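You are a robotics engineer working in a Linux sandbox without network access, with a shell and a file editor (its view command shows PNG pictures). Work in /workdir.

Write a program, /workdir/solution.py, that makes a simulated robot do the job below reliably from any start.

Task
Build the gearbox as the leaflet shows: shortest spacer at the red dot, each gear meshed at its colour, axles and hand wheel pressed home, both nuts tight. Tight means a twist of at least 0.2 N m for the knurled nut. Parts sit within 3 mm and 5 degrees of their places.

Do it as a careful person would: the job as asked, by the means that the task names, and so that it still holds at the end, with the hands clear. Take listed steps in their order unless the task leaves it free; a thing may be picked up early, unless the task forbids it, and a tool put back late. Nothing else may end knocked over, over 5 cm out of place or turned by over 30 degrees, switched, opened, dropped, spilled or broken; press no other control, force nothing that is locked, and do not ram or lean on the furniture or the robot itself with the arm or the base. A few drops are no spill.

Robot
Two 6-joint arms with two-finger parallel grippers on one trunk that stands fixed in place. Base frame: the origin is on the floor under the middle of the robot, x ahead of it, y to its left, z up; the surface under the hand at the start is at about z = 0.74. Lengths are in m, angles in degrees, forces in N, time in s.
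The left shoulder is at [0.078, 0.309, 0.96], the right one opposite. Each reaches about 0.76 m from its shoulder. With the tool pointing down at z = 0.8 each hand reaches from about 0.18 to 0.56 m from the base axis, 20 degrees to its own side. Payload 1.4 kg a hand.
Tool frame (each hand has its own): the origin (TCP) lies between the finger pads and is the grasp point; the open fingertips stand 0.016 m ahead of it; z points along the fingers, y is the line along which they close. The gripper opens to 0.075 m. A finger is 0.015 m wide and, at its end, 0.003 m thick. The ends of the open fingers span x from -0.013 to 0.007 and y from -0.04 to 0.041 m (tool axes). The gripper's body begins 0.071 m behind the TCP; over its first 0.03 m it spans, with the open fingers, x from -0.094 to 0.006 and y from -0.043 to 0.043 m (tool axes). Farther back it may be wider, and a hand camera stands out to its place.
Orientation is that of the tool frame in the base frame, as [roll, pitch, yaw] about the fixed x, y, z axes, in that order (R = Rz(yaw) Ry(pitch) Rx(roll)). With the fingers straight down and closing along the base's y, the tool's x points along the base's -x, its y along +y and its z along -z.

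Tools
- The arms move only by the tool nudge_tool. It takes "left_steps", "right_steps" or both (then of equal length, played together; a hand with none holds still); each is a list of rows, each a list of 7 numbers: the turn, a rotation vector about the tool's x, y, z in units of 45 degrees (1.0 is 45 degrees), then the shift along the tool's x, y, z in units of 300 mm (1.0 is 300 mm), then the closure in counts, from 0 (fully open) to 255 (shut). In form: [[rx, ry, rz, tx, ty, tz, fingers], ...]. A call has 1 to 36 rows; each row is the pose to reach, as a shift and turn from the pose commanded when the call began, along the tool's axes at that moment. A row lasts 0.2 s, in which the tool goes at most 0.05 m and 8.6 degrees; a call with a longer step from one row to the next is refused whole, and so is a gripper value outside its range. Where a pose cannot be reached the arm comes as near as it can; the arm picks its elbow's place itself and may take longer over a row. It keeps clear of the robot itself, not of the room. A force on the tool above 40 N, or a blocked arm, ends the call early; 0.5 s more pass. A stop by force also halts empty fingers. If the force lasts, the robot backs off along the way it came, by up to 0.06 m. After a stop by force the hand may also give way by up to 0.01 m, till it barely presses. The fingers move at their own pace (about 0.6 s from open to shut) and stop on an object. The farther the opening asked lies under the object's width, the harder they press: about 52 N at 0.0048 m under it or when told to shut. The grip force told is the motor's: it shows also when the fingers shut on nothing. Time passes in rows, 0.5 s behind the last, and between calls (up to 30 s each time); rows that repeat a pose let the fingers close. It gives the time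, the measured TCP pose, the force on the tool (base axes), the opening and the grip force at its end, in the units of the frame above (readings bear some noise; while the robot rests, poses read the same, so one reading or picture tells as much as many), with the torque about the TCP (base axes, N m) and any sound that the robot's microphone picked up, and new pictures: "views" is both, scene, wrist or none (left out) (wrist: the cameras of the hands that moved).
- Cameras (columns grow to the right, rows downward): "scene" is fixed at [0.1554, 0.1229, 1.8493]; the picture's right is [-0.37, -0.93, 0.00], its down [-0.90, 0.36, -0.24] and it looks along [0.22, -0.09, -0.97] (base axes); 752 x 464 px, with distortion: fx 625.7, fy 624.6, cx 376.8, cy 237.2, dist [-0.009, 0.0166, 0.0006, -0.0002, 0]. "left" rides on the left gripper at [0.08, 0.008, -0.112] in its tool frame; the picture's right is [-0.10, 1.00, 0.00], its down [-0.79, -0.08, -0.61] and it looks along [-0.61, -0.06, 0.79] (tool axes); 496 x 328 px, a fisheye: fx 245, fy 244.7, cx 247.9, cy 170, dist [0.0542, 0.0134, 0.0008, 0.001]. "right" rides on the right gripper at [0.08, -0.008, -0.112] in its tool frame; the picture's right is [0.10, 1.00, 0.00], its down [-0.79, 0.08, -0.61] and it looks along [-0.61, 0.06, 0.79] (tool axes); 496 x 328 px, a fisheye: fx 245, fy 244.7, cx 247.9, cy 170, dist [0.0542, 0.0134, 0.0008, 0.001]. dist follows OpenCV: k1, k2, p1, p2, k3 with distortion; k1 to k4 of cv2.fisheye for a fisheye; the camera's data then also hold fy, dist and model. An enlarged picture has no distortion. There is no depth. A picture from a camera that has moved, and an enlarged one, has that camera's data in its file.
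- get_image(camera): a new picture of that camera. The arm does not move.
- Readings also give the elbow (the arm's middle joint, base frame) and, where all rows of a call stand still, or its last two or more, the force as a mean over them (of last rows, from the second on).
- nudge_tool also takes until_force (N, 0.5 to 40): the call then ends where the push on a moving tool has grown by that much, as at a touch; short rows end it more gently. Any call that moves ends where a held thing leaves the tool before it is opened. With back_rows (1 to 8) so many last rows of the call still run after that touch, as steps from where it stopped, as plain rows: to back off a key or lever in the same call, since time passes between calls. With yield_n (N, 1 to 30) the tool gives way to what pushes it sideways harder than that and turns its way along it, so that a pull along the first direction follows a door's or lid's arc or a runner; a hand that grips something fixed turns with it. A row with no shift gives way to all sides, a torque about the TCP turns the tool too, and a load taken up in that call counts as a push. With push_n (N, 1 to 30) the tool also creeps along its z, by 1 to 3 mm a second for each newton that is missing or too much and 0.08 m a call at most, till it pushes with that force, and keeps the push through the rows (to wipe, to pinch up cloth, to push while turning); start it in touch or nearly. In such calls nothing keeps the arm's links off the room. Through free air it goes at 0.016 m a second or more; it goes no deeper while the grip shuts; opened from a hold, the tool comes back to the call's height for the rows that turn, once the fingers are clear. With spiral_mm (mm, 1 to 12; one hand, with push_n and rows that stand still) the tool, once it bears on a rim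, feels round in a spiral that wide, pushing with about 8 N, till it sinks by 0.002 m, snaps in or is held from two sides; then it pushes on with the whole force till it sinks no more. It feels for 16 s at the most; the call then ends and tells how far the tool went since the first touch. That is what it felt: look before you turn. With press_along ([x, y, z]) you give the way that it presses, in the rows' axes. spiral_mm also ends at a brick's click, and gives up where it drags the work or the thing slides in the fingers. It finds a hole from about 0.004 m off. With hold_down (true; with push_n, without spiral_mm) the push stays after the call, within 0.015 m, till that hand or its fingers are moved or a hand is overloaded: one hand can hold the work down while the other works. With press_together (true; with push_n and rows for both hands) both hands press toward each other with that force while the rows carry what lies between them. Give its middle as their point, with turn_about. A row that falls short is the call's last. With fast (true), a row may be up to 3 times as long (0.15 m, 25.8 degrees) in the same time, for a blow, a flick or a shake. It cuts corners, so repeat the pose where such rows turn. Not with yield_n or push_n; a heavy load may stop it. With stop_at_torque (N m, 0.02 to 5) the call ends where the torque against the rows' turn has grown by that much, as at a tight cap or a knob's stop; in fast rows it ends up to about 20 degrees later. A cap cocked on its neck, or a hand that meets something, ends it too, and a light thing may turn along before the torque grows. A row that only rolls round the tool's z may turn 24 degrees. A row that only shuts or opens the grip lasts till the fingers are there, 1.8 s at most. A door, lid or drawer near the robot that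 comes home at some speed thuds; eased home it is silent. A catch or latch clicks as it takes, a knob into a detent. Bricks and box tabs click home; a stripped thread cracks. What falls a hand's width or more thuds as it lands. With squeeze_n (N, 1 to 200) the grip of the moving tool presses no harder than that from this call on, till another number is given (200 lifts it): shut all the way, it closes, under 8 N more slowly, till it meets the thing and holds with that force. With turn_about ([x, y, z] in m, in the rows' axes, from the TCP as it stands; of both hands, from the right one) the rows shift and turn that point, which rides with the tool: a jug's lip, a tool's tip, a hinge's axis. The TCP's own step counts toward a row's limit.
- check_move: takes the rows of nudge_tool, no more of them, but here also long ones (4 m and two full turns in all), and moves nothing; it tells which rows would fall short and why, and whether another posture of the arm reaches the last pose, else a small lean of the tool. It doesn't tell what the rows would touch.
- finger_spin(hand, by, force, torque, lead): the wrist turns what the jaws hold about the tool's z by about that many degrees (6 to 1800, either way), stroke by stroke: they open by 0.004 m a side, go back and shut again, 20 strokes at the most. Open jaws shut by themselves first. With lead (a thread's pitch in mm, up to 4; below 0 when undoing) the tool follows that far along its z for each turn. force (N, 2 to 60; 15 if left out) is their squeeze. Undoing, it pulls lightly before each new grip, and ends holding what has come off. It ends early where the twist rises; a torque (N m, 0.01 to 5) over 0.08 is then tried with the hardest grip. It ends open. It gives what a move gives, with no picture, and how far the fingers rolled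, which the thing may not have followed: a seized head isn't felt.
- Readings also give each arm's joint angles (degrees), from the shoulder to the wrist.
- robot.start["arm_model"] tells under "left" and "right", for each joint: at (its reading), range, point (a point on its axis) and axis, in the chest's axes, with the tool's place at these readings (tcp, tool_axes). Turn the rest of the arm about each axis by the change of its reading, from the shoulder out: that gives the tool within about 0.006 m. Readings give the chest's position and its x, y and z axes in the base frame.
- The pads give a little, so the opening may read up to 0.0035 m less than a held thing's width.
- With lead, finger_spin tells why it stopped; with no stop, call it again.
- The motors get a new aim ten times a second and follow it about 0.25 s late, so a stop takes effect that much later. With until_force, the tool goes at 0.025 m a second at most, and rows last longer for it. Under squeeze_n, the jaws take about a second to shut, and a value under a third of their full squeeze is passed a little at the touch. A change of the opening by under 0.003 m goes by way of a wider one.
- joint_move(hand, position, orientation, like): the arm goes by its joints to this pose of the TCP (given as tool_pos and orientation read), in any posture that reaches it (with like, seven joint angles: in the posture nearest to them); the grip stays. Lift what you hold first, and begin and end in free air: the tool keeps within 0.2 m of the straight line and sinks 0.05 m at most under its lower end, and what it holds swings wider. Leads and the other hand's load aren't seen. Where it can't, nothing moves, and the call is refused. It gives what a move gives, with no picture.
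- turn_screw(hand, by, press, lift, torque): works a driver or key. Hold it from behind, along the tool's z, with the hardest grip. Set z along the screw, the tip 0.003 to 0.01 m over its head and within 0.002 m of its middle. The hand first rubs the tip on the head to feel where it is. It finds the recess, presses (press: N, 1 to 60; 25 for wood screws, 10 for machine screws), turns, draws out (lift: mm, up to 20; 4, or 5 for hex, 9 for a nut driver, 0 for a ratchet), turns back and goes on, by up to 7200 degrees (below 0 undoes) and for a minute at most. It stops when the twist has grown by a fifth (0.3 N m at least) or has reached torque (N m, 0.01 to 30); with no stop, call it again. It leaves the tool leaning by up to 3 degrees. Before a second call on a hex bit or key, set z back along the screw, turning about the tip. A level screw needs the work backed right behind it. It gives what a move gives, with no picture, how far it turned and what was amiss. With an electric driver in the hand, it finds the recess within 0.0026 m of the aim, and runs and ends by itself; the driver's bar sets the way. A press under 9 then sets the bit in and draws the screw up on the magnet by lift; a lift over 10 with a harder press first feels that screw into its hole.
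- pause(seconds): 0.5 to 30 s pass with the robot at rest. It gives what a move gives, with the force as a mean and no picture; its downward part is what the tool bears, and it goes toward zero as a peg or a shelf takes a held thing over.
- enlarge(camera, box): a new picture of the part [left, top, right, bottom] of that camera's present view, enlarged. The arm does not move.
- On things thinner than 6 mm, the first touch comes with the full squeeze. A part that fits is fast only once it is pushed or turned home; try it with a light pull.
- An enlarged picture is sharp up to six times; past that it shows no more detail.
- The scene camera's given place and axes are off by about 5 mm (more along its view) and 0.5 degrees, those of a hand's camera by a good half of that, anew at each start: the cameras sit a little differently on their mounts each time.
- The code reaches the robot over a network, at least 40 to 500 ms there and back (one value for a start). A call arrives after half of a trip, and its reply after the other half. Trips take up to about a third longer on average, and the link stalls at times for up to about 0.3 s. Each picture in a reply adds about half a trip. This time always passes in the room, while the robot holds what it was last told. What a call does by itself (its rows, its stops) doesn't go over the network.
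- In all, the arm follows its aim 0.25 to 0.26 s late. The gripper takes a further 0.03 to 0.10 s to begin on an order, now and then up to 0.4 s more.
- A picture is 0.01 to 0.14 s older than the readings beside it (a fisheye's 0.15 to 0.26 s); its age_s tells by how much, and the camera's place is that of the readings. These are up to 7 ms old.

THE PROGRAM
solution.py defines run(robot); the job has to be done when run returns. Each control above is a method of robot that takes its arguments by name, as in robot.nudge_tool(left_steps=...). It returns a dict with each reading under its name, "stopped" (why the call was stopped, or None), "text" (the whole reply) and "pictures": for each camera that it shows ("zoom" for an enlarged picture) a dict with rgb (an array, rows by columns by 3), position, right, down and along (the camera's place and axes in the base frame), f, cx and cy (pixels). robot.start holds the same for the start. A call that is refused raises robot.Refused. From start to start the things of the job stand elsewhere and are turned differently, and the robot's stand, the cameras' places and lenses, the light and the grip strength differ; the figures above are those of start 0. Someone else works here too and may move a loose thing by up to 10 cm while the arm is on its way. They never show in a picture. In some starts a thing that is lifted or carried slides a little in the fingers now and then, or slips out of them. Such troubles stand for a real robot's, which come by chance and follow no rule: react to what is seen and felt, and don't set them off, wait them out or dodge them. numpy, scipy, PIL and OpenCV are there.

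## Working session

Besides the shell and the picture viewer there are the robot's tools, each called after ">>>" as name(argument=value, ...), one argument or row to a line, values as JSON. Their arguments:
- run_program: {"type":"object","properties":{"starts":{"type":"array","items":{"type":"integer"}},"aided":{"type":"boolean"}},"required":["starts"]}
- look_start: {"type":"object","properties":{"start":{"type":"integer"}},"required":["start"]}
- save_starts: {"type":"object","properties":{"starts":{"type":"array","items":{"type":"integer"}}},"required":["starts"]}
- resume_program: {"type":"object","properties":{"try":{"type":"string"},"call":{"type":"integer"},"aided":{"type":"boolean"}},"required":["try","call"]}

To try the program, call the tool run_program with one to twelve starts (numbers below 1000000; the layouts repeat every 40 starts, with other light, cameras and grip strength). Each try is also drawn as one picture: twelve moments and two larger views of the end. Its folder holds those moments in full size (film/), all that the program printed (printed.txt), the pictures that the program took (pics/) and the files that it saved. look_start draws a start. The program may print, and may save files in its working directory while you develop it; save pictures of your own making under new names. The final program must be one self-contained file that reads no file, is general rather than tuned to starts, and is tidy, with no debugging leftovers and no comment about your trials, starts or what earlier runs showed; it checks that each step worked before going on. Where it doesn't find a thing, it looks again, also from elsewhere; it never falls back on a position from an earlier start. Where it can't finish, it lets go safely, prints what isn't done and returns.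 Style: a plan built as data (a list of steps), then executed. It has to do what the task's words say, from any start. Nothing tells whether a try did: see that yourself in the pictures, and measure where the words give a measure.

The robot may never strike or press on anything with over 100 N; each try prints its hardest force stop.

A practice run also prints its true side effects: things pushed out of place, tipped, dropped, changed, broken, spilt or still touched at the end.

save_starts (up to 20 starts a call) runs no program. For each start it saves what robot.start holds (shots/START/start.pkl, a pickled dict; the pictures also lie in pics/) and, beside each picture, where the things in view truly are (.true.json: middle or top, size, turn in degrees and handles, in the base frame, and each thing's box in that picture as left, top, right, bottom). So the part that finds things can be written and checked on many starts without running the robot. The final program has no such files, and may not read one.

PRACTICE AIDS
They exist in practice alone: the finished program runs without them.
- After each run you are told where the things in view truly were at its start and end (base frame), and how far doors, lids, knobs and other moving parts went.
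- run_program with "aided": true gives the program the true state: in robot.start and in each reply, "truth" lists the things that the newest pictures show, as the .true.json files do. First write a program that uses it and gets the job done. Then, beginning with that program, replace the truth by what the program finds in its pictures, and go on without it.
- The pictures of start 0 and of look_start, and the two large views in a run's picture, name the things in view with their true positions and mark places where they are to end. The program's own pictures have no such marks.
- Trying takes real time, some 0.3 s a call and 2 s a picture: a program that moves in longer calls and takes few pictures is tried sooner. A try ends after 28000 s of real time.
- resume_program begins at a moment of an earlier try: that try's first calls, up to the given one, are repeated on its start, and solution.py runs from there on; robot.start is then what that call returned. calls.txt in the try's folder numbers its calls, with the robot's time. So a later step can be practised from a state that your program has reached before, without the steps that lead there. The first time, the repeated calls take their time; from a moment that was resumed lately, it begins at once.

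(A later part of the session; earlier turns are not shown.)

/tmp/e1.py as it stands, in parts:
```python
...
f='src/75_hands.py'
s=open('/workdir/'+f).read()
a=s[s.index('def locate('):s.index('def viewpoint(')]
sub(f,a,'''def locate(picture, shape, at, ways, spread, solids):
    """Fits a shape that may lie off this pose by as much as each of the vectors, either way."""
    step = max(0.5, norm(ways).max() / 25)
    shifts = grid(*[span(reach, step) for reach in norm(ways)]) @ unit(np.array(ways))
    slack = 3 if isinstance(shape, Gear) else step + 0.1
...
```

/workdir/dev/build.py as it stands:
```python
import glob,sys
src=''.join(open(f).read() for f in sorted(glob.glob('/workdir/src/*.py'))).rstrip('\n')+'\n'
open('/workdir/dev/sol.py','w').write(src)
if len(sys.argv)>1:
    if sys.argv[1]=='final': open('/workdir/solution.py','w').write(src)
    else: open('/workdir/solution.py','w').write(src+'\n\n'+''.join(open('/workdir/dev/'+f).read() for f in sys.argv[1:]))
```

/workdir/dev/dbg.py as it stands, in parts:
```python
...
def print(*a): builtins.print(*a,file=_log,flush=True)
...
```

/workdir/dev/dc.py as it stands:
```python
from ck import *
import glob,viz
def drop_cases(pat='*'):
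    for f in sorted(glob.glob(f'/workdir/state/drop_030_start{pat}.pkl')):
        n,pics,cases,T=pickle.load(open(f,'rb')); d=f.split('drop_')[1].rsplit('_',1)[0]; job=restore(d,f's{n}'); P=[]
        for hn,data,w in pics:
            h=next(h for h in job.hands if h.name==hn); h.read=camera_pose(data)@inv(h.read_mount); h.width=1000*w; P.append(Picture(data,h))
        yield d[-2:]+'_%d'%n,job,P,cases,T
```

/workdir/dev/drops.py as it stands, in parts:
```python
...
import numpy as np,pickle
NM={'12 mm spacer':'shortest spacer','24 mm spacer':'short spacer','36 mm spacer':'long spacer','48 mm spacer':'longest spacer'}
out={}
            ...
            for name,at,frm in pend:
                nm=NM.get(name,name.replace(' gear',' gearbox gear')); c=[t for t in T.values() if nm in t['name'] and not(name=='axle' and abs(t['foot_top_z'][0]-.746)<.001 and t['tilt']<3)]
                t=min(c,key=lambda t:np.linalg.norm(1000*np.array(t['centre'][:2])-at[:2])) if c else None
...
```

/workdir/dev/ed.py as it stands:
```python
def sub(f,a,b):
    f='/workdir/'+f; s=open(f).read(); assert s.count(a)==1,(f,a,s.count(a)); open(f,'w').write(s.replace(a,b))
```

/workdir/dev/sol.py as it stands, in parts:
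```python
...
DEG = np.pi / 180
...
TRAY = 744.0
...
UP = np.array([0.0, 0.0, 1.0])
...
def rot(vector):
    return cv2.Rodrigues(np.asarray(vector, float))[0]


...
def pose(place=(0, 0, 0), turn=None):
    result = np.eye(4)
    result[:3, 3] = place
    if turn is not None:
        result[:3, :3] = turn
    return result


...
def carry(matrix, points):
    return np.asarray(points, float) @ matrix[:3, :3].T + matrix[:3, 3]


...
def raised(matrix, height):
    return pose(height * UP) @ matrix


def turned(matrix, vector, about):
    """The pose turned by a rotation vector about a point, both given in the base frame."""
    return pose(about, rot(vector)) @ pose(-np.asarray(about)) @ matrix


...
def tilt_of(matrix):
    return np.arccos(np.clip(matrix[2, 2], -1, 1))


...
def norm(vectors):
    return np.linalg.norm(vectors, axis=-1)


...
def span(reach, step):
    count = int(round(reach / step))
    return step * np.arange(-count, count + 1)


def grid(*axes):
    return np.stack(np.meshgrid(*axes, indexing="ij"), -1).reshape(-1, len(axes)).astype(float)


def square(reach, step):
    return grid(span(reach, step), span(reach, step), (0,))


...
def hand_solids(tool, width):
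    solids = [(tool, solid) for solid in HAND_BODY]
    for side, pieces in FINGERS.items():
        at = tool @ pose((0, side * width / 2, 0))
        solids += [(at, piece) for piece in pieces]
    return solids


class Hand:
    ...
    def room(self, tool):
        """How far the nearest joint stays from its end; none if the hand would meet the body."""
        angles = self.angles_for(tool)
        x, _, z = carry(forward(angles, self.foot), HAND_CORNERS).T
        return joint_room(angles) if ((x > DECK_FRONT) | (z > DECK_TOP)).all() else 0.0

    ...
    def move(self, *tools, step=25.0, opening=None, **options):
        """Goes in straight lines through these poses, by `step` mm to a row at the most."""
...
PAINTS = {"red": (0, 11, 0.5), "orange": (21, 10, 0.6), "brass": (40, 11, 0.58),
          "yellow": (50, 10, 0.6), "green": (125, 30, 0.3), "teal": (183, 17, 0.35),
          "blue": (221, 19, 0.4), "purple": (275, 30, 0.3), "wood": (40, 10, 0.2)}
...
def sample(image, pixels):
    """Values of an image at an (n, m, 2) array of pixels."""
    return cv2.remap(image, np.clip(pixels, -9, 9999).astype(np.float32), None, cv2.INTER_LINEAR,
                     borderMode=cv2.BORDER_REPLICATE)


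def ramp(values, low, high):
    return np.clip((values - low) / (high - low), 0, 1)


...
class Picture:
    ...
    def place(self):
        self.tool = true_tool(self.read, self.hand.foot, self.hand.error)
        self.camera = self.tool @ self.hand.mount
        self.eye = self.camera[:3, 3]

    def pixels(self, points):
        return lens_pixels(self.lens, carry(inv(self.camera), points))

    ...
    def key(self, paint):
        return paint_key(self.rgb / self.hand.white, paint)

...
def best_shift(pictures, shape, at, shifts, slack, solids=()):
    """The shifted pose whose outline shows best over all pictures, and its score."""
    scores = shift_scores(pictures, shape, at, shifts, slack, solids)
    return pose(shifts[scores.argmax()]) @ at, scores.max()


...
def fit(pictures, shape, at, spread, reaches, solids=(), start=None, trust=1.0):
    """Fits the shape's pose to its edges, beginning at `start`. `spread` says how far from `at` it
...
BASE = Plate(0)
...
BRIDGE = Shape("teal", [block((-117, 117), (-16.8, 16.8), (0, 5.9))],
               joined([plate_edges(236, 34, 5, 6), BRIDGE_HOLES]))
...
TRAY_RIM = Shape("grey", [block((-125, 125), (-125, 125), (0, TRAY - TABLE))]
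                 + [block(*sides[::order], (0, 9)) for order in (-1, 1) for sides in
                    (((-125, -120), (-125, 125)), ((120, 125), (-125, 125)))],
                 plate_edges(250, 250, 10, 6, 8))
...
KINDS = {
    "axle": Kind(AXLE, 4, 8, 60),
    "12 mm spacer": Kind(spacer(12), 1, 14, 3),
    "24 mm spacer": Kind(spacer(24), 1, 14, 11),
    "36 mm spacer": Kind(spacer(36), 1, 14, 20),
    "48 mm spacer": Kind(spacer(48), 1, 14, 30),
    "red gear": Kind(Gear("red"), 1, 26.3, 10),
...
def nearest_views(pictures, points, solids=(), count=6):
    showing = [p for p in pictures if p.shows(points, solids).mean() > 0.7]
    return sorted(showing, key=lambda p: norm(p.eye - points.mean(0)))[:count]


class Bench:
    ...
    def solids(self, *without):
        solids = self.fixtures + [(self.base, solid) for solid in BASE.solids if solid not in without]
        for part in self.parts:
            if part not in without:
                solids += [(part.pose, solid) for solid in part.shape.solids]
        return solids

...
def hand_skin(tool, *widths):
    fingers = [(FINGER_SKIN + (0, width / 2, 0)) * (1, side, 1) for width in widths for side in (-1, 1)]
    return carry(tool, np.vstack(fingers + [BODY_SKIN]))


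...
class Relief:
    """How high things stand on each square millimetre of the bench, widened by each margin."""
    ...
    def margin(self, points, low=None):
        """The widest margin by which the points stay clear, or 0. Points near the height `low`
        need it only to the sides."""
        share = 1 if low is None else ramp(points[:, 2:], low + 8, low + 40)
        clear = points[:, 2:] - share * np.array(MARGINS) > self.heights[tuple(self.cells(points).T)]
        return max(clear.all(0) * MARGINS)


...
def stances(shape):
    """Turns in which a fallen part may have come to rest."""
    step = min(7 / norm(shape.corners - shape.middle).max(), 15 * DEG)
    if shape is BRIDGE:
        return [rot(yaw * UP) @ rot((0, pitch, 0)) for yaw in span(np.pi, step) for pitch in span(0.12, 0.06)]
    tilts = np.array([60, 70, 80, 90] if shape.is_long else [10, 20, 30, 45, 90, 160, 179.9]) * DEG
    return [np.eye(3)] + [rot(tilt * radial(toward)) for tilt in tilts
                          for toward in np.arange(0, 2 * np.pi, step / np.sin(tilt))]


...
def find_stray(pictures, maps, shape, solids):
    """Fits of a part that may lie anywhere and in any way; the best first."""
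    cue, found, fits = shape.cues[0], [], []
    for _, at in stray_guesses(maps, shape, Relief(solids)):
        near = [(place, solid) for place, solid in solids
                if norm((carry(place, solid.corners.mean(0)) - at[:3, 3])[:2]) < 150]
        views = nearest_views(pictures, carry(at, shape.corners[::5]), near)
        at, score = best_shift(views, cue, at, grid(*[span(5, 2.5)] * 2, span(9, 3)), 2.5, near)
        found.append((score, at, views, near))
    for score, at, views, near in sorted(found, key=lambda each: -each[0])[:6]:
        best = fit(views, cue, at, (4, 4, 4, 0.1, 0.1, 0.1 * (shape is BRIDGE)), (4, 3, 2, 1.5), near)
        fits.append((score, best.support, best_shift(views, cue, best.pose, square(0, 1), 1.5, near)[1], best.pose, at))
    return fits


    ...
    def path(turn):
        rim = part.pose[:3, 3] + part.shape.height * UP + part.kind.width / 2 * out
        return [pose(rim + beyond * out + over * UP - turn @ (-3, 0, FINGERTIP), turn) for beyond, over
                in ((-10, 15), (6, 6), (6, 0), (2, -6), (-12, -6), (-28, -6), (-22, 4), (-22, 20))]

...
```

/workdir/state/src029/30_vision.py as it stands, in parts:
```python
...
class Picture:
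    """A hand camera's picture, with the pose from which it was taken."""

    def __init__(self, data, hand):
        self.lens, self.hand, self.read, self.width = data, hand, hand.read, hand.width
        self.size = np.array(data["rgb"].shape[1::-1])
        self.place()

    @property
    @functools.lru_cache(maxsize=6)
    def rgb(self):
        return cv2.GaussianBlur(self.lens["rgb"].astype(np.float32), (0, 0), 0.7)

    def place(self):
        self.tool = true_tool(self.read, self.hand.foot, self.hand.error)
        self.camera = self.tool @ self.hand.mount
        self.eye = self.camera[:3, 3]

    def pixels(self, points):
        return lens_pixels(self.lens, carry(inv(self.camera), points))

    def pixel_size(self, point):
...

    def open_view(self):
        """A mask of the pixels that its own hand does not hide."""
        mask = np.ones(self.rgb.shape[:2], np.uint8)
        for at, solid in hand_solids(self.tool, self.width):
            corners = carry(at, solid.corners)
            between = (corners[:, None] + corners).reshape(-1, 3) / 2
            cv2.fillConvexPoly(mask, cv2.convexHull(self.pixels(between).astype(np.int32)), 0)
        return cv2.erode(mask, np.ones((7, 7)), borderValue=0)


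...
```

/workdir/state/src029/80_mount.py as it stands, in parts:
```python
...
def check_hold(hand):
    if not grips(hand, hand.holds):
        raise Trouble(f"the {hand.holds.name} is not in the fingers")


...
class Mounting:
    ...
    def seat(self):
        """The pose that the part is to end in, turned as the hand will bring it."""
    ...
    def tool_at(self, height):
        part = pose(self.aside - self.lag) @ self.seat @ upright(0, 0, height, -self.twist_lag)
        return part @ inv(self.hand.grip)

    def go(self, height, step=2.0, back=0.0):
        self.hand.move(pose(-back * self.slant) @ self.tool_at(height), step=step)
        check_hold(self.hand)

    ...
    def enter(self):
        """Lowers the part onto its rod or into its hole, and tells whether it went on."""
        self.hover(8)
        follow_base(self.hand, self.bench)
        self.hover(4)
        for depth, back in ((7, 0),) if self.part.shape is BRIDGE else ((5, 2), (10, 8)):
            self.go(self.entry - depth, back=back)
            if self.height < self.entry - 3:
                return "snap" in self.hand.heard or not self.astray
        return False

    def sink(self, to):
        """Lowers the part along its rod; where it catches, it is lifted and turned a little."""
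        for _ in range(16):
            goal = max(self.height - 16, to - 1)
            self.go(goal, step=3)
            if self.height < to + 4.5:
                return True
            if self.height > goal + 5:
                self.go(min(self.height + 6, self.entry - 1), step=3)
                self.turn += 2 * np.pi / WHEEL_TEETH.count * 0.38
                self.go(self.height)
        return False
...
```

```bash
cd /workdir; cat dev/x_drop.py; cat dev/ed.py dev/ck.py dev/viz.py; cat runs/029_start18/printed.txt | tail -20
```

```text
def trial(m,r,rng):
    m.aside=r*radial(rng.uniform(0,6.3)); m.approach()
    if m.enter(): return 'tap'
    h=m.hand; t=pose(-4*m.slant)@m.tool_at(m.entry-8); c=m.seat[:3,3]
    tools=[turned(t,a*DEG*UP,c) for a in (0,4,8,12,8,4,0,-4,-8,-12,-8,-4,0)]
    if min(map(h.room,tools))<0: print('  noroom'); return
    h.move(*tools,step=5); ok=m.height<m.entry-2.5
    print('  TWIST',m.part.name,ok,'r',r,'h %.1f'%(m.height-m.entry),OFF(m),'F',F(h.force),'lean %.0f'%(m.route.lean/DEG))
    return 'twist' if ok else None
def run(robot):
    robot=slipper(robot); job=Job(robot); rng=robot.rng
    def drop(i):
        try:
            job.fetch(PLAN[i]); robot.armed=True; Mounting(job.route,PLAN[i]._replace(action='slide'),job.bench).approach()
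        except Trouble as t: print('drop',i,t)
        robot.armed=False
        if job.hand and job.hand.holds: job.bench.parts.remove(job.hand.holds); job.free_hand()
    def look():
        job.use(None); print('SURVEY',robot.n); checkpoint(job,robot,f's{robot.n}')
        for h in job.hands: list(survey(h,(-25,20)[job.looks]))
        job.looks+=1
    try:
        job.get_ready(); b=job.bench
        for i in (3,1,7): job.carry_out(PLAN[i])
        job.attempt(PLAN[11]._replace(action='slide'))
        try:
            job.fetch(PLAN[17]); m=Mounting(job.route,PLAN[17],b)
            for r in (2,1.6,1.3,1.3,1,1,1,.7,.7,0,0,0):
                if trial(m,r,rng): m.bring_home(); m.let_go(); break
                m.go(m.entry+14,step=4)
            else: job.put_back()
            job.fetch(PLAN[15]); m=Mounting(job.route,PLAN[15],b)
            for r in (1.6,1.3,1,1): trial(m,r,rng); m.go(m.entry+14,step=4)
            job.put_back()
        except Trouble as t: print('T',t); job.free_hand()
        for i in (8,12,15,0,int(rng.integers(4,7))): drop(i)
        look()
        for i in (2,14,9,13,16): drop(i)
        look()
    except Exception: print(traceback.format_exc())
    robot.get_image(camera='scene'); print('END',robot.n)
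def sub(f,a,b):
    f='/workdir/'+f; s=open(f).read(); assert s.count(a)==1,(f,a,s.count(a)); open(f,'w').write(s.replace(a,b))
import sys,pickle; sys.path.insert(0,'/workdir/dev')
import sol
from sol import *
np.set_printoptions(precision=1,suppress=True,linewidth=200); cv2.setNumThreads(1)
def restore(d,i):
    C={k:v for k,v in vars(sol).items()}
    for k,v in KINDS.items(): C['K'+k]=v; C['S'+k]=v.shape
    C['robot']=None
    class U(pickle.Unpickler):
        def persistent_load(s,k): return C[k]
    return U(open(f'/workdir/runs/{d}/ck{i}.pkl','rb')).load()[0]
import numpy as np, cv2
from PIL import Image
def grid(ims,cols,out='/tmp/a.png',size=None):
    if size: ims=[cv2.resize(i,(size,int(size*i.shape[0]/i.shape[1])),interpolation=cv2.INTER_AREA if size<i.shape[1] else cv2.INTER_CUBIC) for i in ims]
    w=max(i.shape[1] for i in ims); h=max(i.shape[0] for i in ims); rows=(len(ims)+cols-1)//cols
    m=np.zeros((rows*h,cols*w,3),np.uint8)
    for k,i in enumerate(ims):
        if i.ndim==2: i=np.dstack([i]*3)
        m[(k//cols)*h:(k//cols)*h+i.shape[0],(k%cols)*w:(k%cols)*w+i.shape[1]]=i
    Image.fromarray(m).save(out)
def overlay(G,p,items,crop=None,scale=2,gain=1.0):
    im=cv2.resize(np.clip(p.lens['rgb']*float(gain),0,255).astype(np.uint8),None,fx=scale,fy=scale,interpolation=cv2.INTER_CUBIC); allp=[]
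    for it in items:
        shape,at=it[:2]; sol=it[2] if len(it)>2 else ()
        e,px,n=G['edges_in_view'](p,shape,at,sol)
        for q,o in zip(px,e.outline):
            q=(q+.5)*scale-.5; allp.append(q)
            cv2.circle(im,(int(q[0]*16),int(q[1]*16)),14,(0,255,0) if o else (255,255,0),-1,cv2.LINE_AA,4)
    if crop and allp:
        a=np.array(allp); c=(a.min(0)+a.max(0))/2; h=np.ptp(a,axis=0).max()/2+crop
        im=cv2.getRectSubPix(im,(int(2*h),int(2*h)),(float(c[0]),float(c[1])))
    return im
```

```bash
cd /workdir; cat > /tmp/ax.py <<'E'
import sys; sys.path.insert(0,'/workdir/dev')
from dc import *
from PIL import Image
rows=[]
for name,job,P,cases,T in drop_cases():
    for nm,at,_ in cases:
        if nm!='axle': continue
        C=[t for t in T if 'axle' in t['name']]
        print(name,np.round(at),[(np.round(1000*np.array(t['centre'])).tolist(),t['tilt']) for t in C])
        C=[t for t in C if t['tilt']>20]
        if not C: continue
        c=1000*np.array(C[0]['centre']); V=nearest_views(P,c[None],(),3); r=[]
        for p in V:
            u=p.pixels(c[None])[0]; r.append(cv2.resize(cv2.getRectSubPix(p.lens['rgb'],(90,90),tuple(map(float,u))),(225,225),interpolation=cv2.INTER_CUBIC))
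        rows.append(np.hstack(r))
if len(rows)%2: rows.append(rows[0]*0)
Image.fromarray(np.vstack([np.hstack(rows[i:i+2]) for i in range(0,len(rows),2)])).save('/tmp/a.png')
E
OMP_NUM_THREADS=1 python3 /tmp/ax.py
```

```text
40_354 [494. 223. 935.] [([363.0, 69.0, 790.0], 1), ([485.0, 342.0, 788.0], 0), ([443.0, 312.0, 758.0], 104), ([444.0, 59.0, 790.0], 0)]
40_433 [459. 174. 934.] [([363.0, 69.0, 790.0], 1), ([481.0, 243.0, 788.0], 0), ([444.0, 313.0, 758.0], 104), ([444.0, 59.0, 790.0], 0)]
41_312 [466.  16. 946.] [([448.0, 405.0, 788.0], 0), ([499.0, 1.0, 761.0], 67), ([432.0, 13.0, 790.0], 1), ([393.0, 84.0, 790.0], 0)]
41_386 [453. 134. 944.] [([471.0, 116.0, 744.0], 90), ([499.0, 1.0, 761.0], 67), ([432.0, 13.0, 790.0], 1), ([393.0, 84.0, 790.0], 0)]
42_363 [473.  77. 930.] [([531.0, 38.0, 744.0], 90), ([503.0, 354.0, 788.0], 0), ([373.0, 96.0, 790.0], 1), ([409.0, 24.0, 790.0], 0)]
42_450 [485. 262. 940.] [([529.0, 37.0, 744.0], 90), ([433.0, 273.0, 748.0], 90), ([373.0, 96.0, 790.0], 1), ([409.0, 24.0, 790.0], 0)]
45_383 [524. 231. 946.] [([540.0, 262.0, 788.0], 0), ([591.0, 400.0, 788.0], 0), ([502.0, 155.0, 790.0], 0), ([583.0, 152.0, 790.0], 1)]
45_479 [586. 295. 949.] [([540.0, 261.0, 788.0], 0), ([592.0, 331.0, 788.0], 0), ([502.0, 155.0, 790.0], 0), ([583.0, 152.0, 790.0], 1)]
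46_326 [460. 105. 935.] [([595.0, 517.0, 788.0], 0), ([466.0, 147.0, 790.0], 0), ([590.0, 140.0, 744.0], 90), ([467.0, 227.0, 790.0], 1)]
46_413 [507. 228. 942.] [([626.0, 215.0, 744.0], 90), ([466.0, 147.0, 790.0], 0), ([593.0, 146.0, 744.0], 90), ([467.0, 227.0, 790.0], 1)]
48_355 [485. 287. 935.] [([473.0, 411.0, 788.0], 0), ([427.0, 350.0, 758.0], 104), ([337.0, 111.0, 790.0], 1), ([411.0, 78.0, 790.0], 0)]
48_436 [403. 129. 933.] [([466.0, 139.0, 755.0], 75), ([427.0, 350.0, 758.0], 104), ([411.0, 78.0, 790.0], 0)]
49_362 [546. 282. 946.] [([573.0, 297.0, 752.0], 84), ([503.0, 127.0, 790.0], 0), ([556.0, 353.0, 788.0], 0), ([508.0, 46.0, 790.0], 1)]
49_443 [543. 210. 944.] [([573.0, 297.0, 752.0], 84), ([503.0, 127.0, 790.0], 0), ([585.0, 189.0, 744.0], 90), ([508.0, 46.0, 790.0], 1)]
52_368 [464. 127. 949.] [([485.0, 143.0, 754.0], 103), ([479.0, 304.0, 788.0], 0), ([364.0, -43.0, 790.0], 0), ([426.0, 9.0, 790.0], 1)]
52_449 [463. 149. 948.] [([485.0, 143.0, 754.0], 103), ([492.0, 194.0, 752.0], 84), ([364.0, -43.0, 790.0], 0), ([426.0, 9.0, 790.0], 1)]
54_345 [473.  71. 939.] [([595.0, 42.0, 790.0], 1), ([604.0, 376.0, 788.0], 0), ([517.0, 62.0, 790.0], 0), ([506.0, 81.0, 766.0], 90)]
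54_422 [605. 260. 940.] [([595.0, 42.0, 790.0], 1), ([600.0, 284.0, 748.0], 90), ([517.0, 62.0, 790.0], 0), ([506.0, 81.0, 766.0], 90)]
56_338 [525. 135. 937.] [([427.0, 2.0, 790.0], 0), ([541.0, 267.0, 788.0], 0), ([505.0, -23.0, 790.0], 1), ([538.0, 157.0, 788.0], 0)]
56_421 [492.  30. 937.] [([427.0, 2.0, 790.0], 0), ([421.0, 96.0, 744.0], 90), ([504.0, -24.0, 790.0], 1), ([538.0, 157.0, 788.0], 0)]
```

View /tmp/a.png

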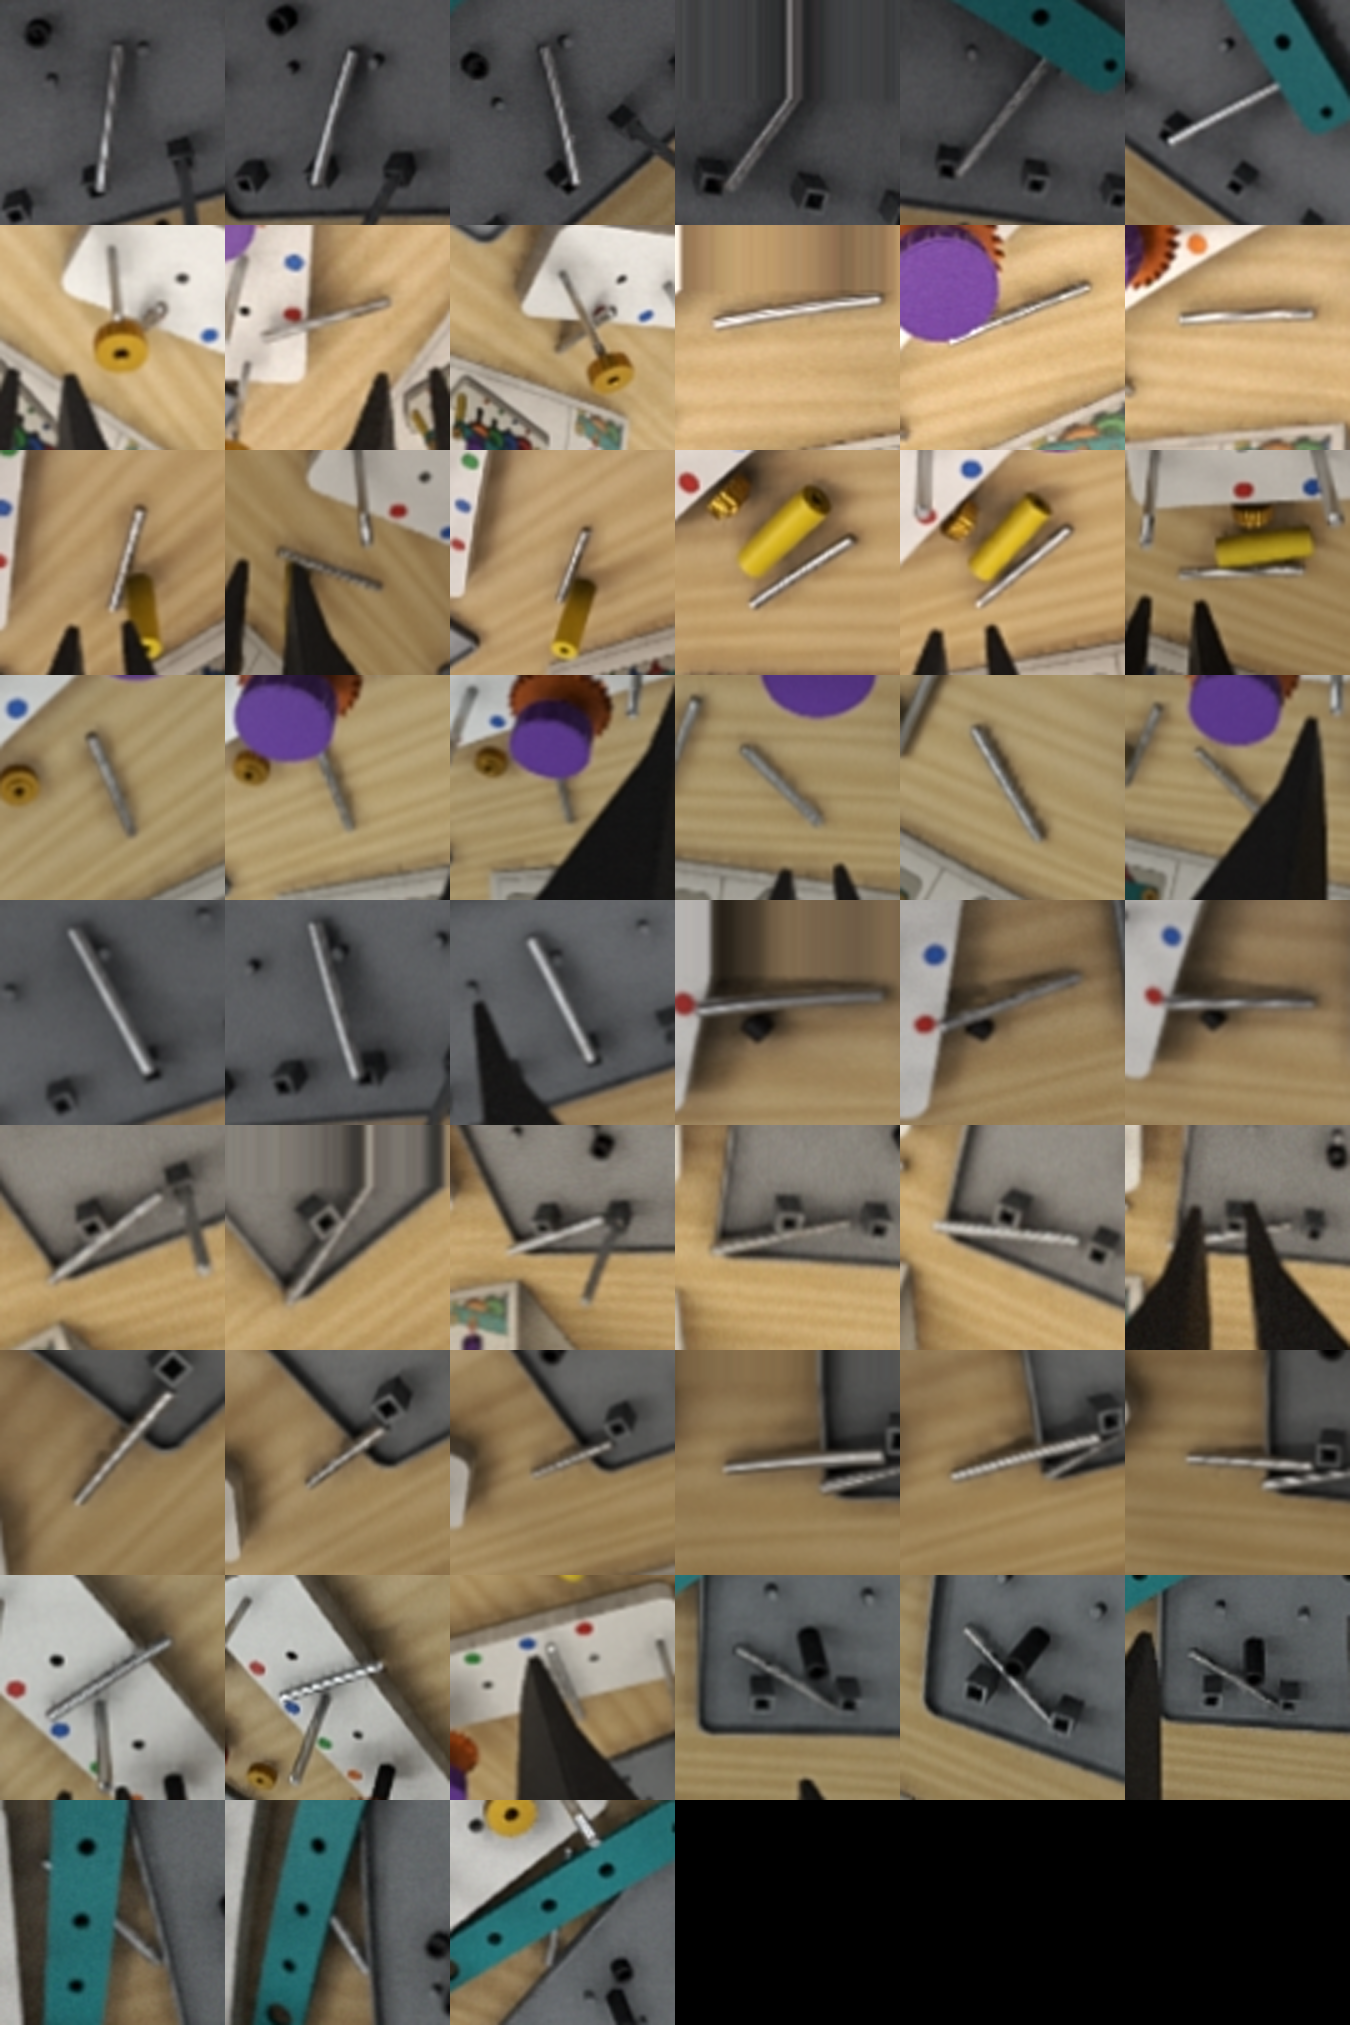

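```bash
cd /workdir; cat > /tmp/e.py <<'E'
import sys; sys.path.insert(0,'/workdir/dev')
from ed import sub
sub('src/80_mount.py','''        for depth, back in ((7, 0),) if self.part.shape is BRIDGE else ((5, 2), (10, 8)):
            self.go(self.entry - depth, back=back)
            if self.height < self.entry - 3:
                return "snap" in self.hand.heard or not self.astray
        return False
''','''        for depth, back in ((7, 0),) if self.part.shape is BRIDGE else ((5, 2), (10, 8)):
            if not self.is_on:
                self.go(self.entry - depth, back=back)
        if not self.is_on and self.part.shape is not BRIDGE:
            self.wriggle()
        return self.is_on and ("snap" in self.hand.heard or not self.astray)

    def wriggle(self):
        """Turns the part to and fro under a light push, so that its chamfer finds the way."""
        hand, relief = self.hand, Relief(self.bench.solids(self.part))
        pushing = pose(-4 * self.slant) @ self.tool_at(self.entry - 8)
        tools = [turned(pushing, 12 * DEG * np.sin(phase) * UP, self.seat[:3, 3])
                 for phase in np.linspace(0, 2 * np.pi, 13)]
        hand.move(pushing, *(tool for tool in tools if hand.room(tool) > 0
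                             and relief.margin(hand_skin(raised(tool, 8), hand.width))), step=5)
        check_hold(hand)
''')
sub('src/80_mount.py','''    @property
    def astray(self):''','''    @property
    def is_on(self):
        return self.height < self.entry - 2.8

    @property
    def astray(self):''')
sub('src/30_vision.py','''    def open_view(self):
        """A mask of the pixels that its own hand does not hide."""
        mask = np.ones(self.rgb.shape[:2], np.uint8)
        for at, solid in hand_solids(self.tool, self.width):
''','''    def open_view(self, solids=()):
        """A mask of the pixels that show neither its own hand nor any of the solids."""
        mask = np.ones(self.rgb.shape[:2], np.uint8)
        for at, solid in hand_solids(self.tool, self.width) + list(solids):
''')
E
python3 /tmp/e.py; grep -h TWIST runs/030_*/log.txt | cut -c1-110
```

```text
  TWIST hand wheel False r 2 h -2.3 [3.9 1.3 7.2] F [-2.6 -3.1 3.3] lean 0
  TWIST hand wheel False r 1.6 h -1.7 [2.7 0.9 7.6] F [-0.7 -1.8 5.1] lean 0
  TWIST hand wheel False r 1.3 h -1.4 [1.6 -0.1 7.5] F [-3.0 -4.2 7.1] lean 0
  TWIST hand wheel True r 1.3 h -7.4 [-0.6 -1.2 2.6] F [-4.5 -4.0 -1.6] lean 0
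  TWIST nut False r 1.6 h -0.5 [5.8 -1.1 13.3] F [-3.5 -2.6 1.2] lean 35
  TWIST nut False r 1 h -0.1 [7.4 -1.7 13.4] F [0.6 0.9 3.8] lean 35
  TWIST hand wheel False r 2 h -0.2 [5.2 -1.1 8.8] F [-4.0 -4.5 6.5] lean 20
  TWIST nut True r 1.3 h -7.8 [2.0 0.9 5.8] F [2.5 1.7 2.6] lean 0
  TWIST hand wheel False r 2 h -0.7 [4.3 0.8 8.3] F [-1.9 -2.8 6.6] lean 20
  TWIST hand wheel False r 1.6 h -0.9 [2.8 1.0 8.4] F [-4.0 -4.0 4.7] lean 20
  TWIST hand wheel False r 1.3 h 0.1 [4.8 -1.6 8.6] F [1.9 2.3 9.6] lean 20
  TWIST hand wheel True r 1.3 h -8.2 [0.4 0.1 1.6] F [1.3 1.8 1.5] lean 20
  TWIST nut False r 1.6 h -0.7 [-0.7 -1.5 11.7] F [1.9 2.5 10.5] lean 0
  TWIST nut False r 1.3 h -1.3 [2.4 -0.4 11.8] F [-3.4 -1.3 5.9] lean 0
  TWIST nut False r 1 h -1.1 [0.6 -2.2 11.7] F [2.6 2.3 8.4] lean 0
  TWIST hand wheel False r 2 h 0.3 [8.0 -0.6 9.2] F [-2.6 1.2 6.9] lean 30
  TWIST hand wheel False r 1.6 h -0.2 [8.5 -1.5 8.7] F [2.6 -0.4 7.6] lean 30
  TWIST hand wheel True r 1.3 h -8.5 [-0.2 -0.3 1.3] F [4.8 -0.3 1.7] lean 30
  TWIST nut True r 1.6 h -3.6 [7.2 -2.3 10.4] F [-1.9 -2.0 -0.2] lean 35
  TWIST nut True r 1.3 h -2.7 [7.1 1.7 11.1] F [1.9 4.2 1.2] lean 35
  TWIST nut True r 1 h -3.5 [7.5 -1.9 10.5] F [-2.2 -3.8 -0.9] lean 35
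  TWIST nut False r 1 h 0.1 [7.3 -1.5 13.2] F [1.5 1.8 6.0] lean 35
  TWIST hand wheel True r 2 h -7.0 [-3.1 -2.7 2.9] F [-0.5 0.9 0.5] lean 50
  TWIST hand wheel False r 2 h -0.6 [2.9 0.0 7.9] F [0.8 3.1 10.1] lean 15
  TWIST hand wheel False r 1.6 h -1.4 [2.2 -1.3 7.7] F [-2.2 -4.3 5.9] lean 15
  TWIST hand wheel True r 1.3 h -7.7 [0.9 0.5 2.2] F [0.8 1.0 0.9] lean 15
  TWIST nut False r 1.3 h -1.3 [7.4 -0.6 12.0] F [-3.1 -3.2 4.6] lean 30
  TWIST nut False r 1 h -0.3 [6.0 -1.4 12.8] F [0.9 1.8 6.0] lean 30
  TWIST hand wheel False r 2 h -0.8 [4.6 -1.3 8.1] F [-4.8 2.1 7.2] lean 25
  TWIST hand wheel False r 1.6 h -0.9 [2.6 0.2 8.1] F [-4.7 2.5 6.6] lean 25
  TWIST hand wheel False r 1.3 h -0.5 [3.7 -0.2 8.3] F [-2.3 1.5 7.6] lean 25
  TWIST hand wheel True r 1.3 h -7.5 [-1.0 -1.2 2.5] F [-2.4 3.5 -0.2] lean 25
  TWIST hand wheel False r 2 h -0.5 [2.8 -0.2 8.4] F [-2.7 -1.9 7.0] lean 0
  TWIST hand wheel False r 1.6 h 0.5 [1.0 3.4 8.8] F [1.2 0.0 11.1] lean 0
  TWIST hand wheel False r 1.3 h -0.2 [2.0 2.9 8.8] F [-3.4 -3.1 6.3] lean 0
  TWIST hand wheel False r 1.3 h 0.4 [0.8 2.9 8.9] F [0.5 -0.6 10.1] lean 0
  TWIST hand wheel True r 1 h -7.2 [-0.1 -1.8 2.8] F [-2.8 -3.0 -1.3] lean 0
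  TWIST nut False r 1.6 h 0.6 [-2.5 2.5 12.3] F [1.5 0.8 15.5] lean 0
  TWIST hand wheel False r 2 h -1.3 [3.2 -2.1 8.4] F [-5.6 -2.5 2.1] lean 45
  TWIST hand wheel False r 1.6 h -0.1 [6.7 -2.2 9.5] F [-1.7 -1.9 2.5] lean 45
  TWIST hand wheel False r 1.3 h -0.5 [6.2 -0.4 9.2] F [-4.9 -3.5 1.7] lean 45
  TWIST hand wheel True r 1.3 h -6.3 [0.1 0.1 3.7] F [-5.8 -3.4 0.1] lean 45
  TWIST nut False r 1.3 h -0.4 [6.0 0.1 12.4] F [-2.4 -2.9 7.6] lean 25
  TWIST hand wheel False r 2 h -0.6 [4.5 1.5 8.2] F [1.4 0.9 8.0] lean 25
  TWIST hand wheel True r 1.6 h -6.9 [0.0 -2.9 3.0] F [-4.6 -3.1 0.4] lean 25
```

```bash
cd /workdir; cat > src/72_stray.py <<'E'
# ---------------------------------------------------------------- finding a fallen part

CELL = np.array([2.5, 2.5, 5.0])
ROLLING = 220.0                 # how far a part may get from where it was lost


def stray_key(picture, paint):
    """How much each pixel looks like a thing of this paint, up to 1. Black and steel things are
    told by being narrow and unlike what lies on both their sides."""
    if paint in PAINTS:
        return picture.key(paint)
    colours = np.log(picture.rgb / picture.hand.white + 10).astype(np.float32)
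    disc = cv2.getStructuringElement(cv2.MORPH_ELLIPSE, (21, 21) if paint == "black" else (13, 13))
    darker, lighter = (cv2.morphologyEx(colours, way, disc)
                       for way in (cv2.MORPH_BLACKHAT, cv2.MORPH_TOPHAT))
    if paint == "black":
        return ramp(darker.min(2), 0.3, 0.9) * ramp(np.ptp(colours, axis=2), 0.5, 0.3)
    return ramp(np.maximum(darker, lighter).max(2), 0.1, 0.3) * ramp(np.ptp(colours, axis=2), 0.5, 0.3)


def stray_volume(pictures, paint, near, known):
    """The cells of the space over the bench round a place, and how much the pictures agree that
    each of them holds a thing of this paint other than the known solids."""
    axes = near[0] + span(ROLLING, CELL[0]), near[1] + span(ROLLING, CELL[1]), np.arange(TRAY, 850, CELL[2])
    places = grid(*axes).reshape(len(axes[0]), -1, 3)
    total, weights = np.zeros(places.shape[:2]), np.full(places.shape[:2], 0.3)
    for picture in pictures:
        pixels = picture.pixels(places)
        weight = sample(picture.open_view(known), pixels) * (330 / norm(places - picture.eye)) ** 3
        total += weight * sample(stray_key(picture, paint).astype(np.float32), pixels)
        weights += weight
    size = [len(axis) for axis in axes]
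    return places.reshape(*size, 3), (total / weights).reshape(size).astype(np.float32)


def stances(shape):
    """Turns in which a fallen part may have come to rest."""
    step = min(7 / norm(shape.corners - shape.middle).max(), 15 * DEG)
    if shape is BRIDGE:
        return [rot(yaw * UP) @ rot((0, pitch, 0)) for yaw in span(np.pi, step) for pitch in span(0.24, 0.06)]
    tilts = np.array([60, 70, 80, 90] if shape.is_long else [10, 20, 30, 45, 90, 160, 178]) * DEG
    return [np.eye(3)] + [rot(yaw * UP) @ rot((tilt, 0, 0)) for tilt in tilts
                          for yaw in np.arange(0, 2 * np.pi, step / np.sin(tilt))]


def stray_guesses(places, volume, shape):
    """Poses in which the shape fills the volume best, with nothing beside it; several a place."""
    cells = np.array(np.unravel_index(np.argsort(-cv2.blur(volume, (3, 3)), None)[:3000], volume.shape)).T
    skin = np.vstack([solid.skin(3) for solid in shape.solids]) - shape.middle
    skin, half = np.random.default_rng(0).permutation(skin)[:80], np.abs(skin).max(0)
    found = []

    def filled(points):
        inside = cells[:, None] + np.round(points / CELL).astype(int)
        return (volume[tuple(np.clip(inside, 0, np.array(volume.shape) - 1).T)] * (inside.T[2] >= -1)).mean(0)
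    for turn in stances(shape):
        cover = filled(skin * (1 - 2.5 / half) @ turn.T) - 0.5 * filled(skin * (1 + 5 / half) @ turn.T)
        for _ in range(3):
            best = cells[cover.argmax()]
            found.append((cover.max(), pose(places[tuple(best)] - turn @ shape.middle, turn)))
            cover[norm((cells - best) * CELL) < 25] = -1
    guesses = []
    for _, at in sorted(found, key=lambda each: -each[0]):
        if len(guesses) < 50 and sum(norm(carry(at - other, shape.middle)) < 25 for other in guesses) < 14:
            guesses.append(at)
    return guesses


def find_stray(pictures, shape, near, bench):
    """Fits of a part that may lie anywhere and in any way; the best first."""
    solids = bench.solids()
    known = [(at, solid) for at, solid in solids if np.ptp(solid.corners, axis=0)[:2].min() < 70]
    places, volume = stray_volume(pictures, shape.paint, near, known if shape.paint not in PAINTS else ())
    relief = Relief(bench.fixtures)
    volume *= (places[..., 2] >= relief.heights[tuple(relief.cells(places.reshape(-1, 3)).T)][:, 0].reshape(volume.shape))
    cue, found, fits = shape.cues[0], [], []
    for at in stray_guesses(places, volume, shape):
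        close = [(place, solid) for place, solid in solids
                if norm((carry(place, solid.corners.mean(0)) - at[:3, 3])[:2]) < 150]
        views = nearest_views(pictures, carry(at, shape.corners[::5]), close)
        if views:
            at, score = best_shift(views, cue, at, grid(*[span(5, 2.5)] * 2, span(9, 3)), 2.5, close)
            found.append((score, at, views, close))
    for score, at, views, close in sorted(found, key=lambda each: -each[0])[:6]:
        best = fit(views, cue, at, (4, 4, 4, 0.1, 0.1, 0.1 * (shape is BRIDGE)), (4, 3, 2, 1.5), close)
        fits.append((score, best.support, best_shift(views, cue, best.pose, square(0, 1), 1.5, close)[1], best.pose, volume))
    return fits


E
cat > dev/t_stray.py <<'E'
import sys,time; sys.path.insert(0,'/workdir/dev')
from dc import *
NM={'12 mm spacer':'shortest spacer','24 mm spacer':'short spacer','36 mm spacer':'long spacer','48 mm spacer':'longest spacer'}
ims=[]
for name,job,P,cases,T in drop_cases(sys.argv[2] if len(sys.argv)>2 else '*'):
    for nm,at,_ in cases:
        if sys.argv[1] not in nm: continue
        sh=KINDS[nm].shape; t0=time.time()
        fits=find_stray(P,sh,at,job.bench); s0,sup,sc,p,vol=max(fits,key=lambda f:f[1]+f[2]); c=carry(p,sh.middle)
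        C=[t for t in T if NM.get(nm,nm.replace(' gear',' gearbox gear')) in t['name']]; t=min(C,key=lambda t:norm(1000*np.array(t['centre'])-c),default=None)
        print(name,nm[:5],'%.2f %.2f %.2f'%(s0,sup,sc),'tilt %.0f'%(tilt_of(p)/DEG),*((t['tilt'],(c-1000*np.array(t['centre'])).round()) if t else (c.round(),)),'%.0fs'%(time.time()-t0),flush=True)
        im=np.dstack([(255*vol.max(2)).astype(np.uint8)]*3); u=(c[:2]-at[:2]+ROLLING)/2.5; cv2.circle(im,(int(u[1]),int(u[0])),2,(255,0,0),-1); cv2.putText(im,name,(2,10),0,.35,(0,255,0)); ims.append(im)
viz.grid(ims,5,f'/tmp/{sys.argv[1]}.png',size=250)
E
python3 dev/build.py; export OMP_NUM_THREADS=1; (python3 dev/t_stray.py axle > /tmp/o1 2>&1 &  python3 dev/t_stray.py spacer > /tmp/o2 2>&1; wait); cat /tmp/o1 /tmp/o2
```

```text
40_354 axle 0.33 0.74 0.35 tilt 92 0 [ 173. -120.  -36.] 5s
40_433 axle 0.37 0.70 0.40 tilt 95 0 [ 201. -105.   48.] 4s
41_312 axle 0.32 0.63 0.32 tilt 93 67 [67. 14. 33.] 5s
41_386 axle 0.33 0.65 0.36 tilt 72 67 [68. 25. 14.] 5s
42_363 axle 0.33 0.62 0.30 tilt 77 90 [127. 132.  43.] 5s
42_450 axle 0.41 0.75 0.38 tilt 80 90 [129. 135.  44.] 4s
45_383 axle 0.33 0.59 0.34 tilt 73 1 [117.  -9.  -1.] 4s
45_479 axle 0.59 0.81 0.58 tilt 93 1 [125. -31.   2.] 4s
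46_326 axle 0.40 0.82 0.48 tilt 91 90 [ 0. -1. -1.] 4s
46_413 axle 0.41 0.81 0.47 tilt 91 90 [-1. -2. -0.] 4s
48_355 axle 0.34 0.54 0.37 tilt 77 0 [227.  84.  -7.] 4s
48_436 axle 0.44 0.70 0.43 tilt 80 75 [-9.  5. -6.] 4s
49_362 axle 0.34 0.72 0.31 tilt 75 1 [149.  18. -11.] 4s
49_443 axle 0.34 0.61 0.33 tilt 86 0 [-44.  53. -46.] 4s
52_368 axle 0.39 0.70 0.44 tilt 79 103 [148.  28.  22.] 4s
52_449 axle 0.40 0.74 0.41 tilt 76 103 [-7.  9. -1.] 4s
54_345 axle 0.32 0.64 0.33 tilt 80 1 [63. 29. 44.] 4s
54_422 axle 0.48 0.88 0.54 tilt 96 1 [65. 49. 39.] 4s
56_338 axle 0.34 0.73 0.35 tilt 77 0 [ 142. -102.   -6.] 4s
56_421 axle 0.37 0.74 0.43 tilt 81 0 [155. -84. -18.] 5s
40_354 36 mm 0.61 0.77 0.87 tilt 2 0 [ 2. -3.  0.] 4s
41_312 36 mm 0.87 0.82 0.88 tilt 2 0 [-17.   7.  -2.] 4s
42_363 12 mm 0.63 0.82 0.86 tilt 90 0 [ 6.  5. -2.] 4s
45_383 36 mm 0.76 0.83 0.88 tilt 3 0 [ 1. -4. -2.] 4s
46_326 36 mm 0.56 1.00 0.77 tilt 90 90 [ 3. -2. -1.] 4s
48_355 12 mm 0.74 0.77 0.73 tilt 96 0 [-5.  1. -2.] 4s
49_362 24 mm 0.69 0.71 0.78 tilt 65 0 [ 3. -3. -7.] 4s
52_368 12 mm 0.91 0.83 0.94 tilt 78 0 [1. 7. 0.] 3s
54_345 36 mm 0.91 0.83 0.91 tilt 2 0 [-7.  2.  0.] 4s
56_338 12 mm 0.62 0.75 0.73 tilt 94 0 [-3. -5.  0.] 3s
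```

View /tmp/axle.png

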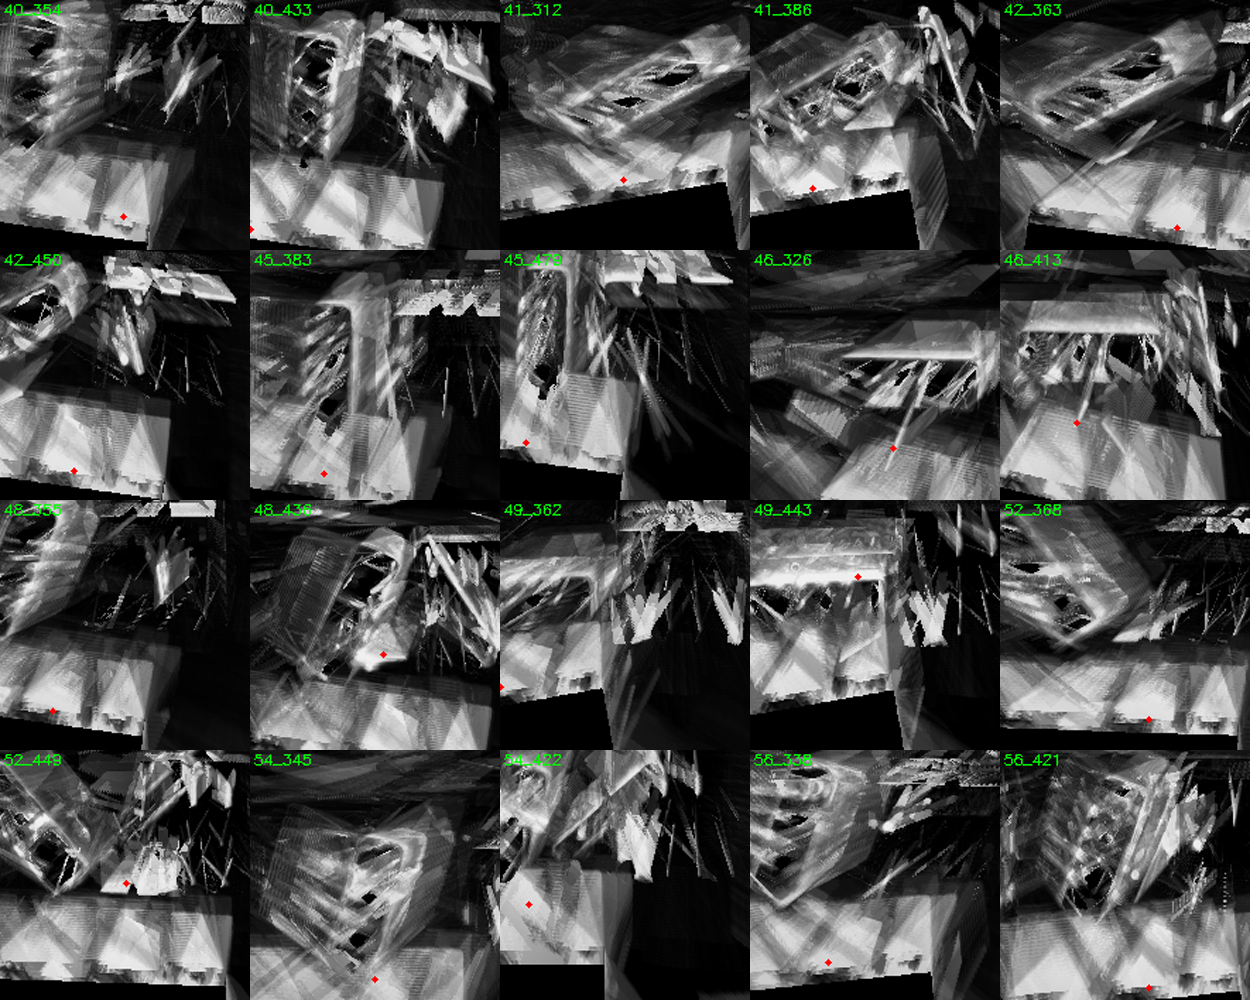

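```bash
cd /workdir; cat > /tmp/k.py <<'E'
import sys; sys.path.insert(0,'/workdir/dev')
from dc import *
ims=[]
for pat,c in (('41_386',(471,116,744)),('49_443',(585,189,744)),('54_422',(506,81,766)),('45_383',(540,262,788))):
  for name,job,P,cases,T in drop_cases(pat):
    p=nearest_views(P,np.array([c],float),(),3)[1]
    k=stray_key(p,'steel'); m=p.open_view([(at, s) for at, s in job.bench.solids() if s not in (BASE.solids[0],TRAY_RIM.solids[0]) and not (np.ptp(s.corners,axis=0)[:2].min()>70 and np.ptp(s.corners,axis=0)[1]<300)])
    ims+=[p.lens['rgb'],np.dstack([255*k*m,255*k*m,np.maximum(255*k,100*(1-m))]).astype(np.uint8)]
viz.grid(ims,2)
E
OMP_NUM_THREADS=1 python3 /tmp/k.py
```

```text
(no output)
```

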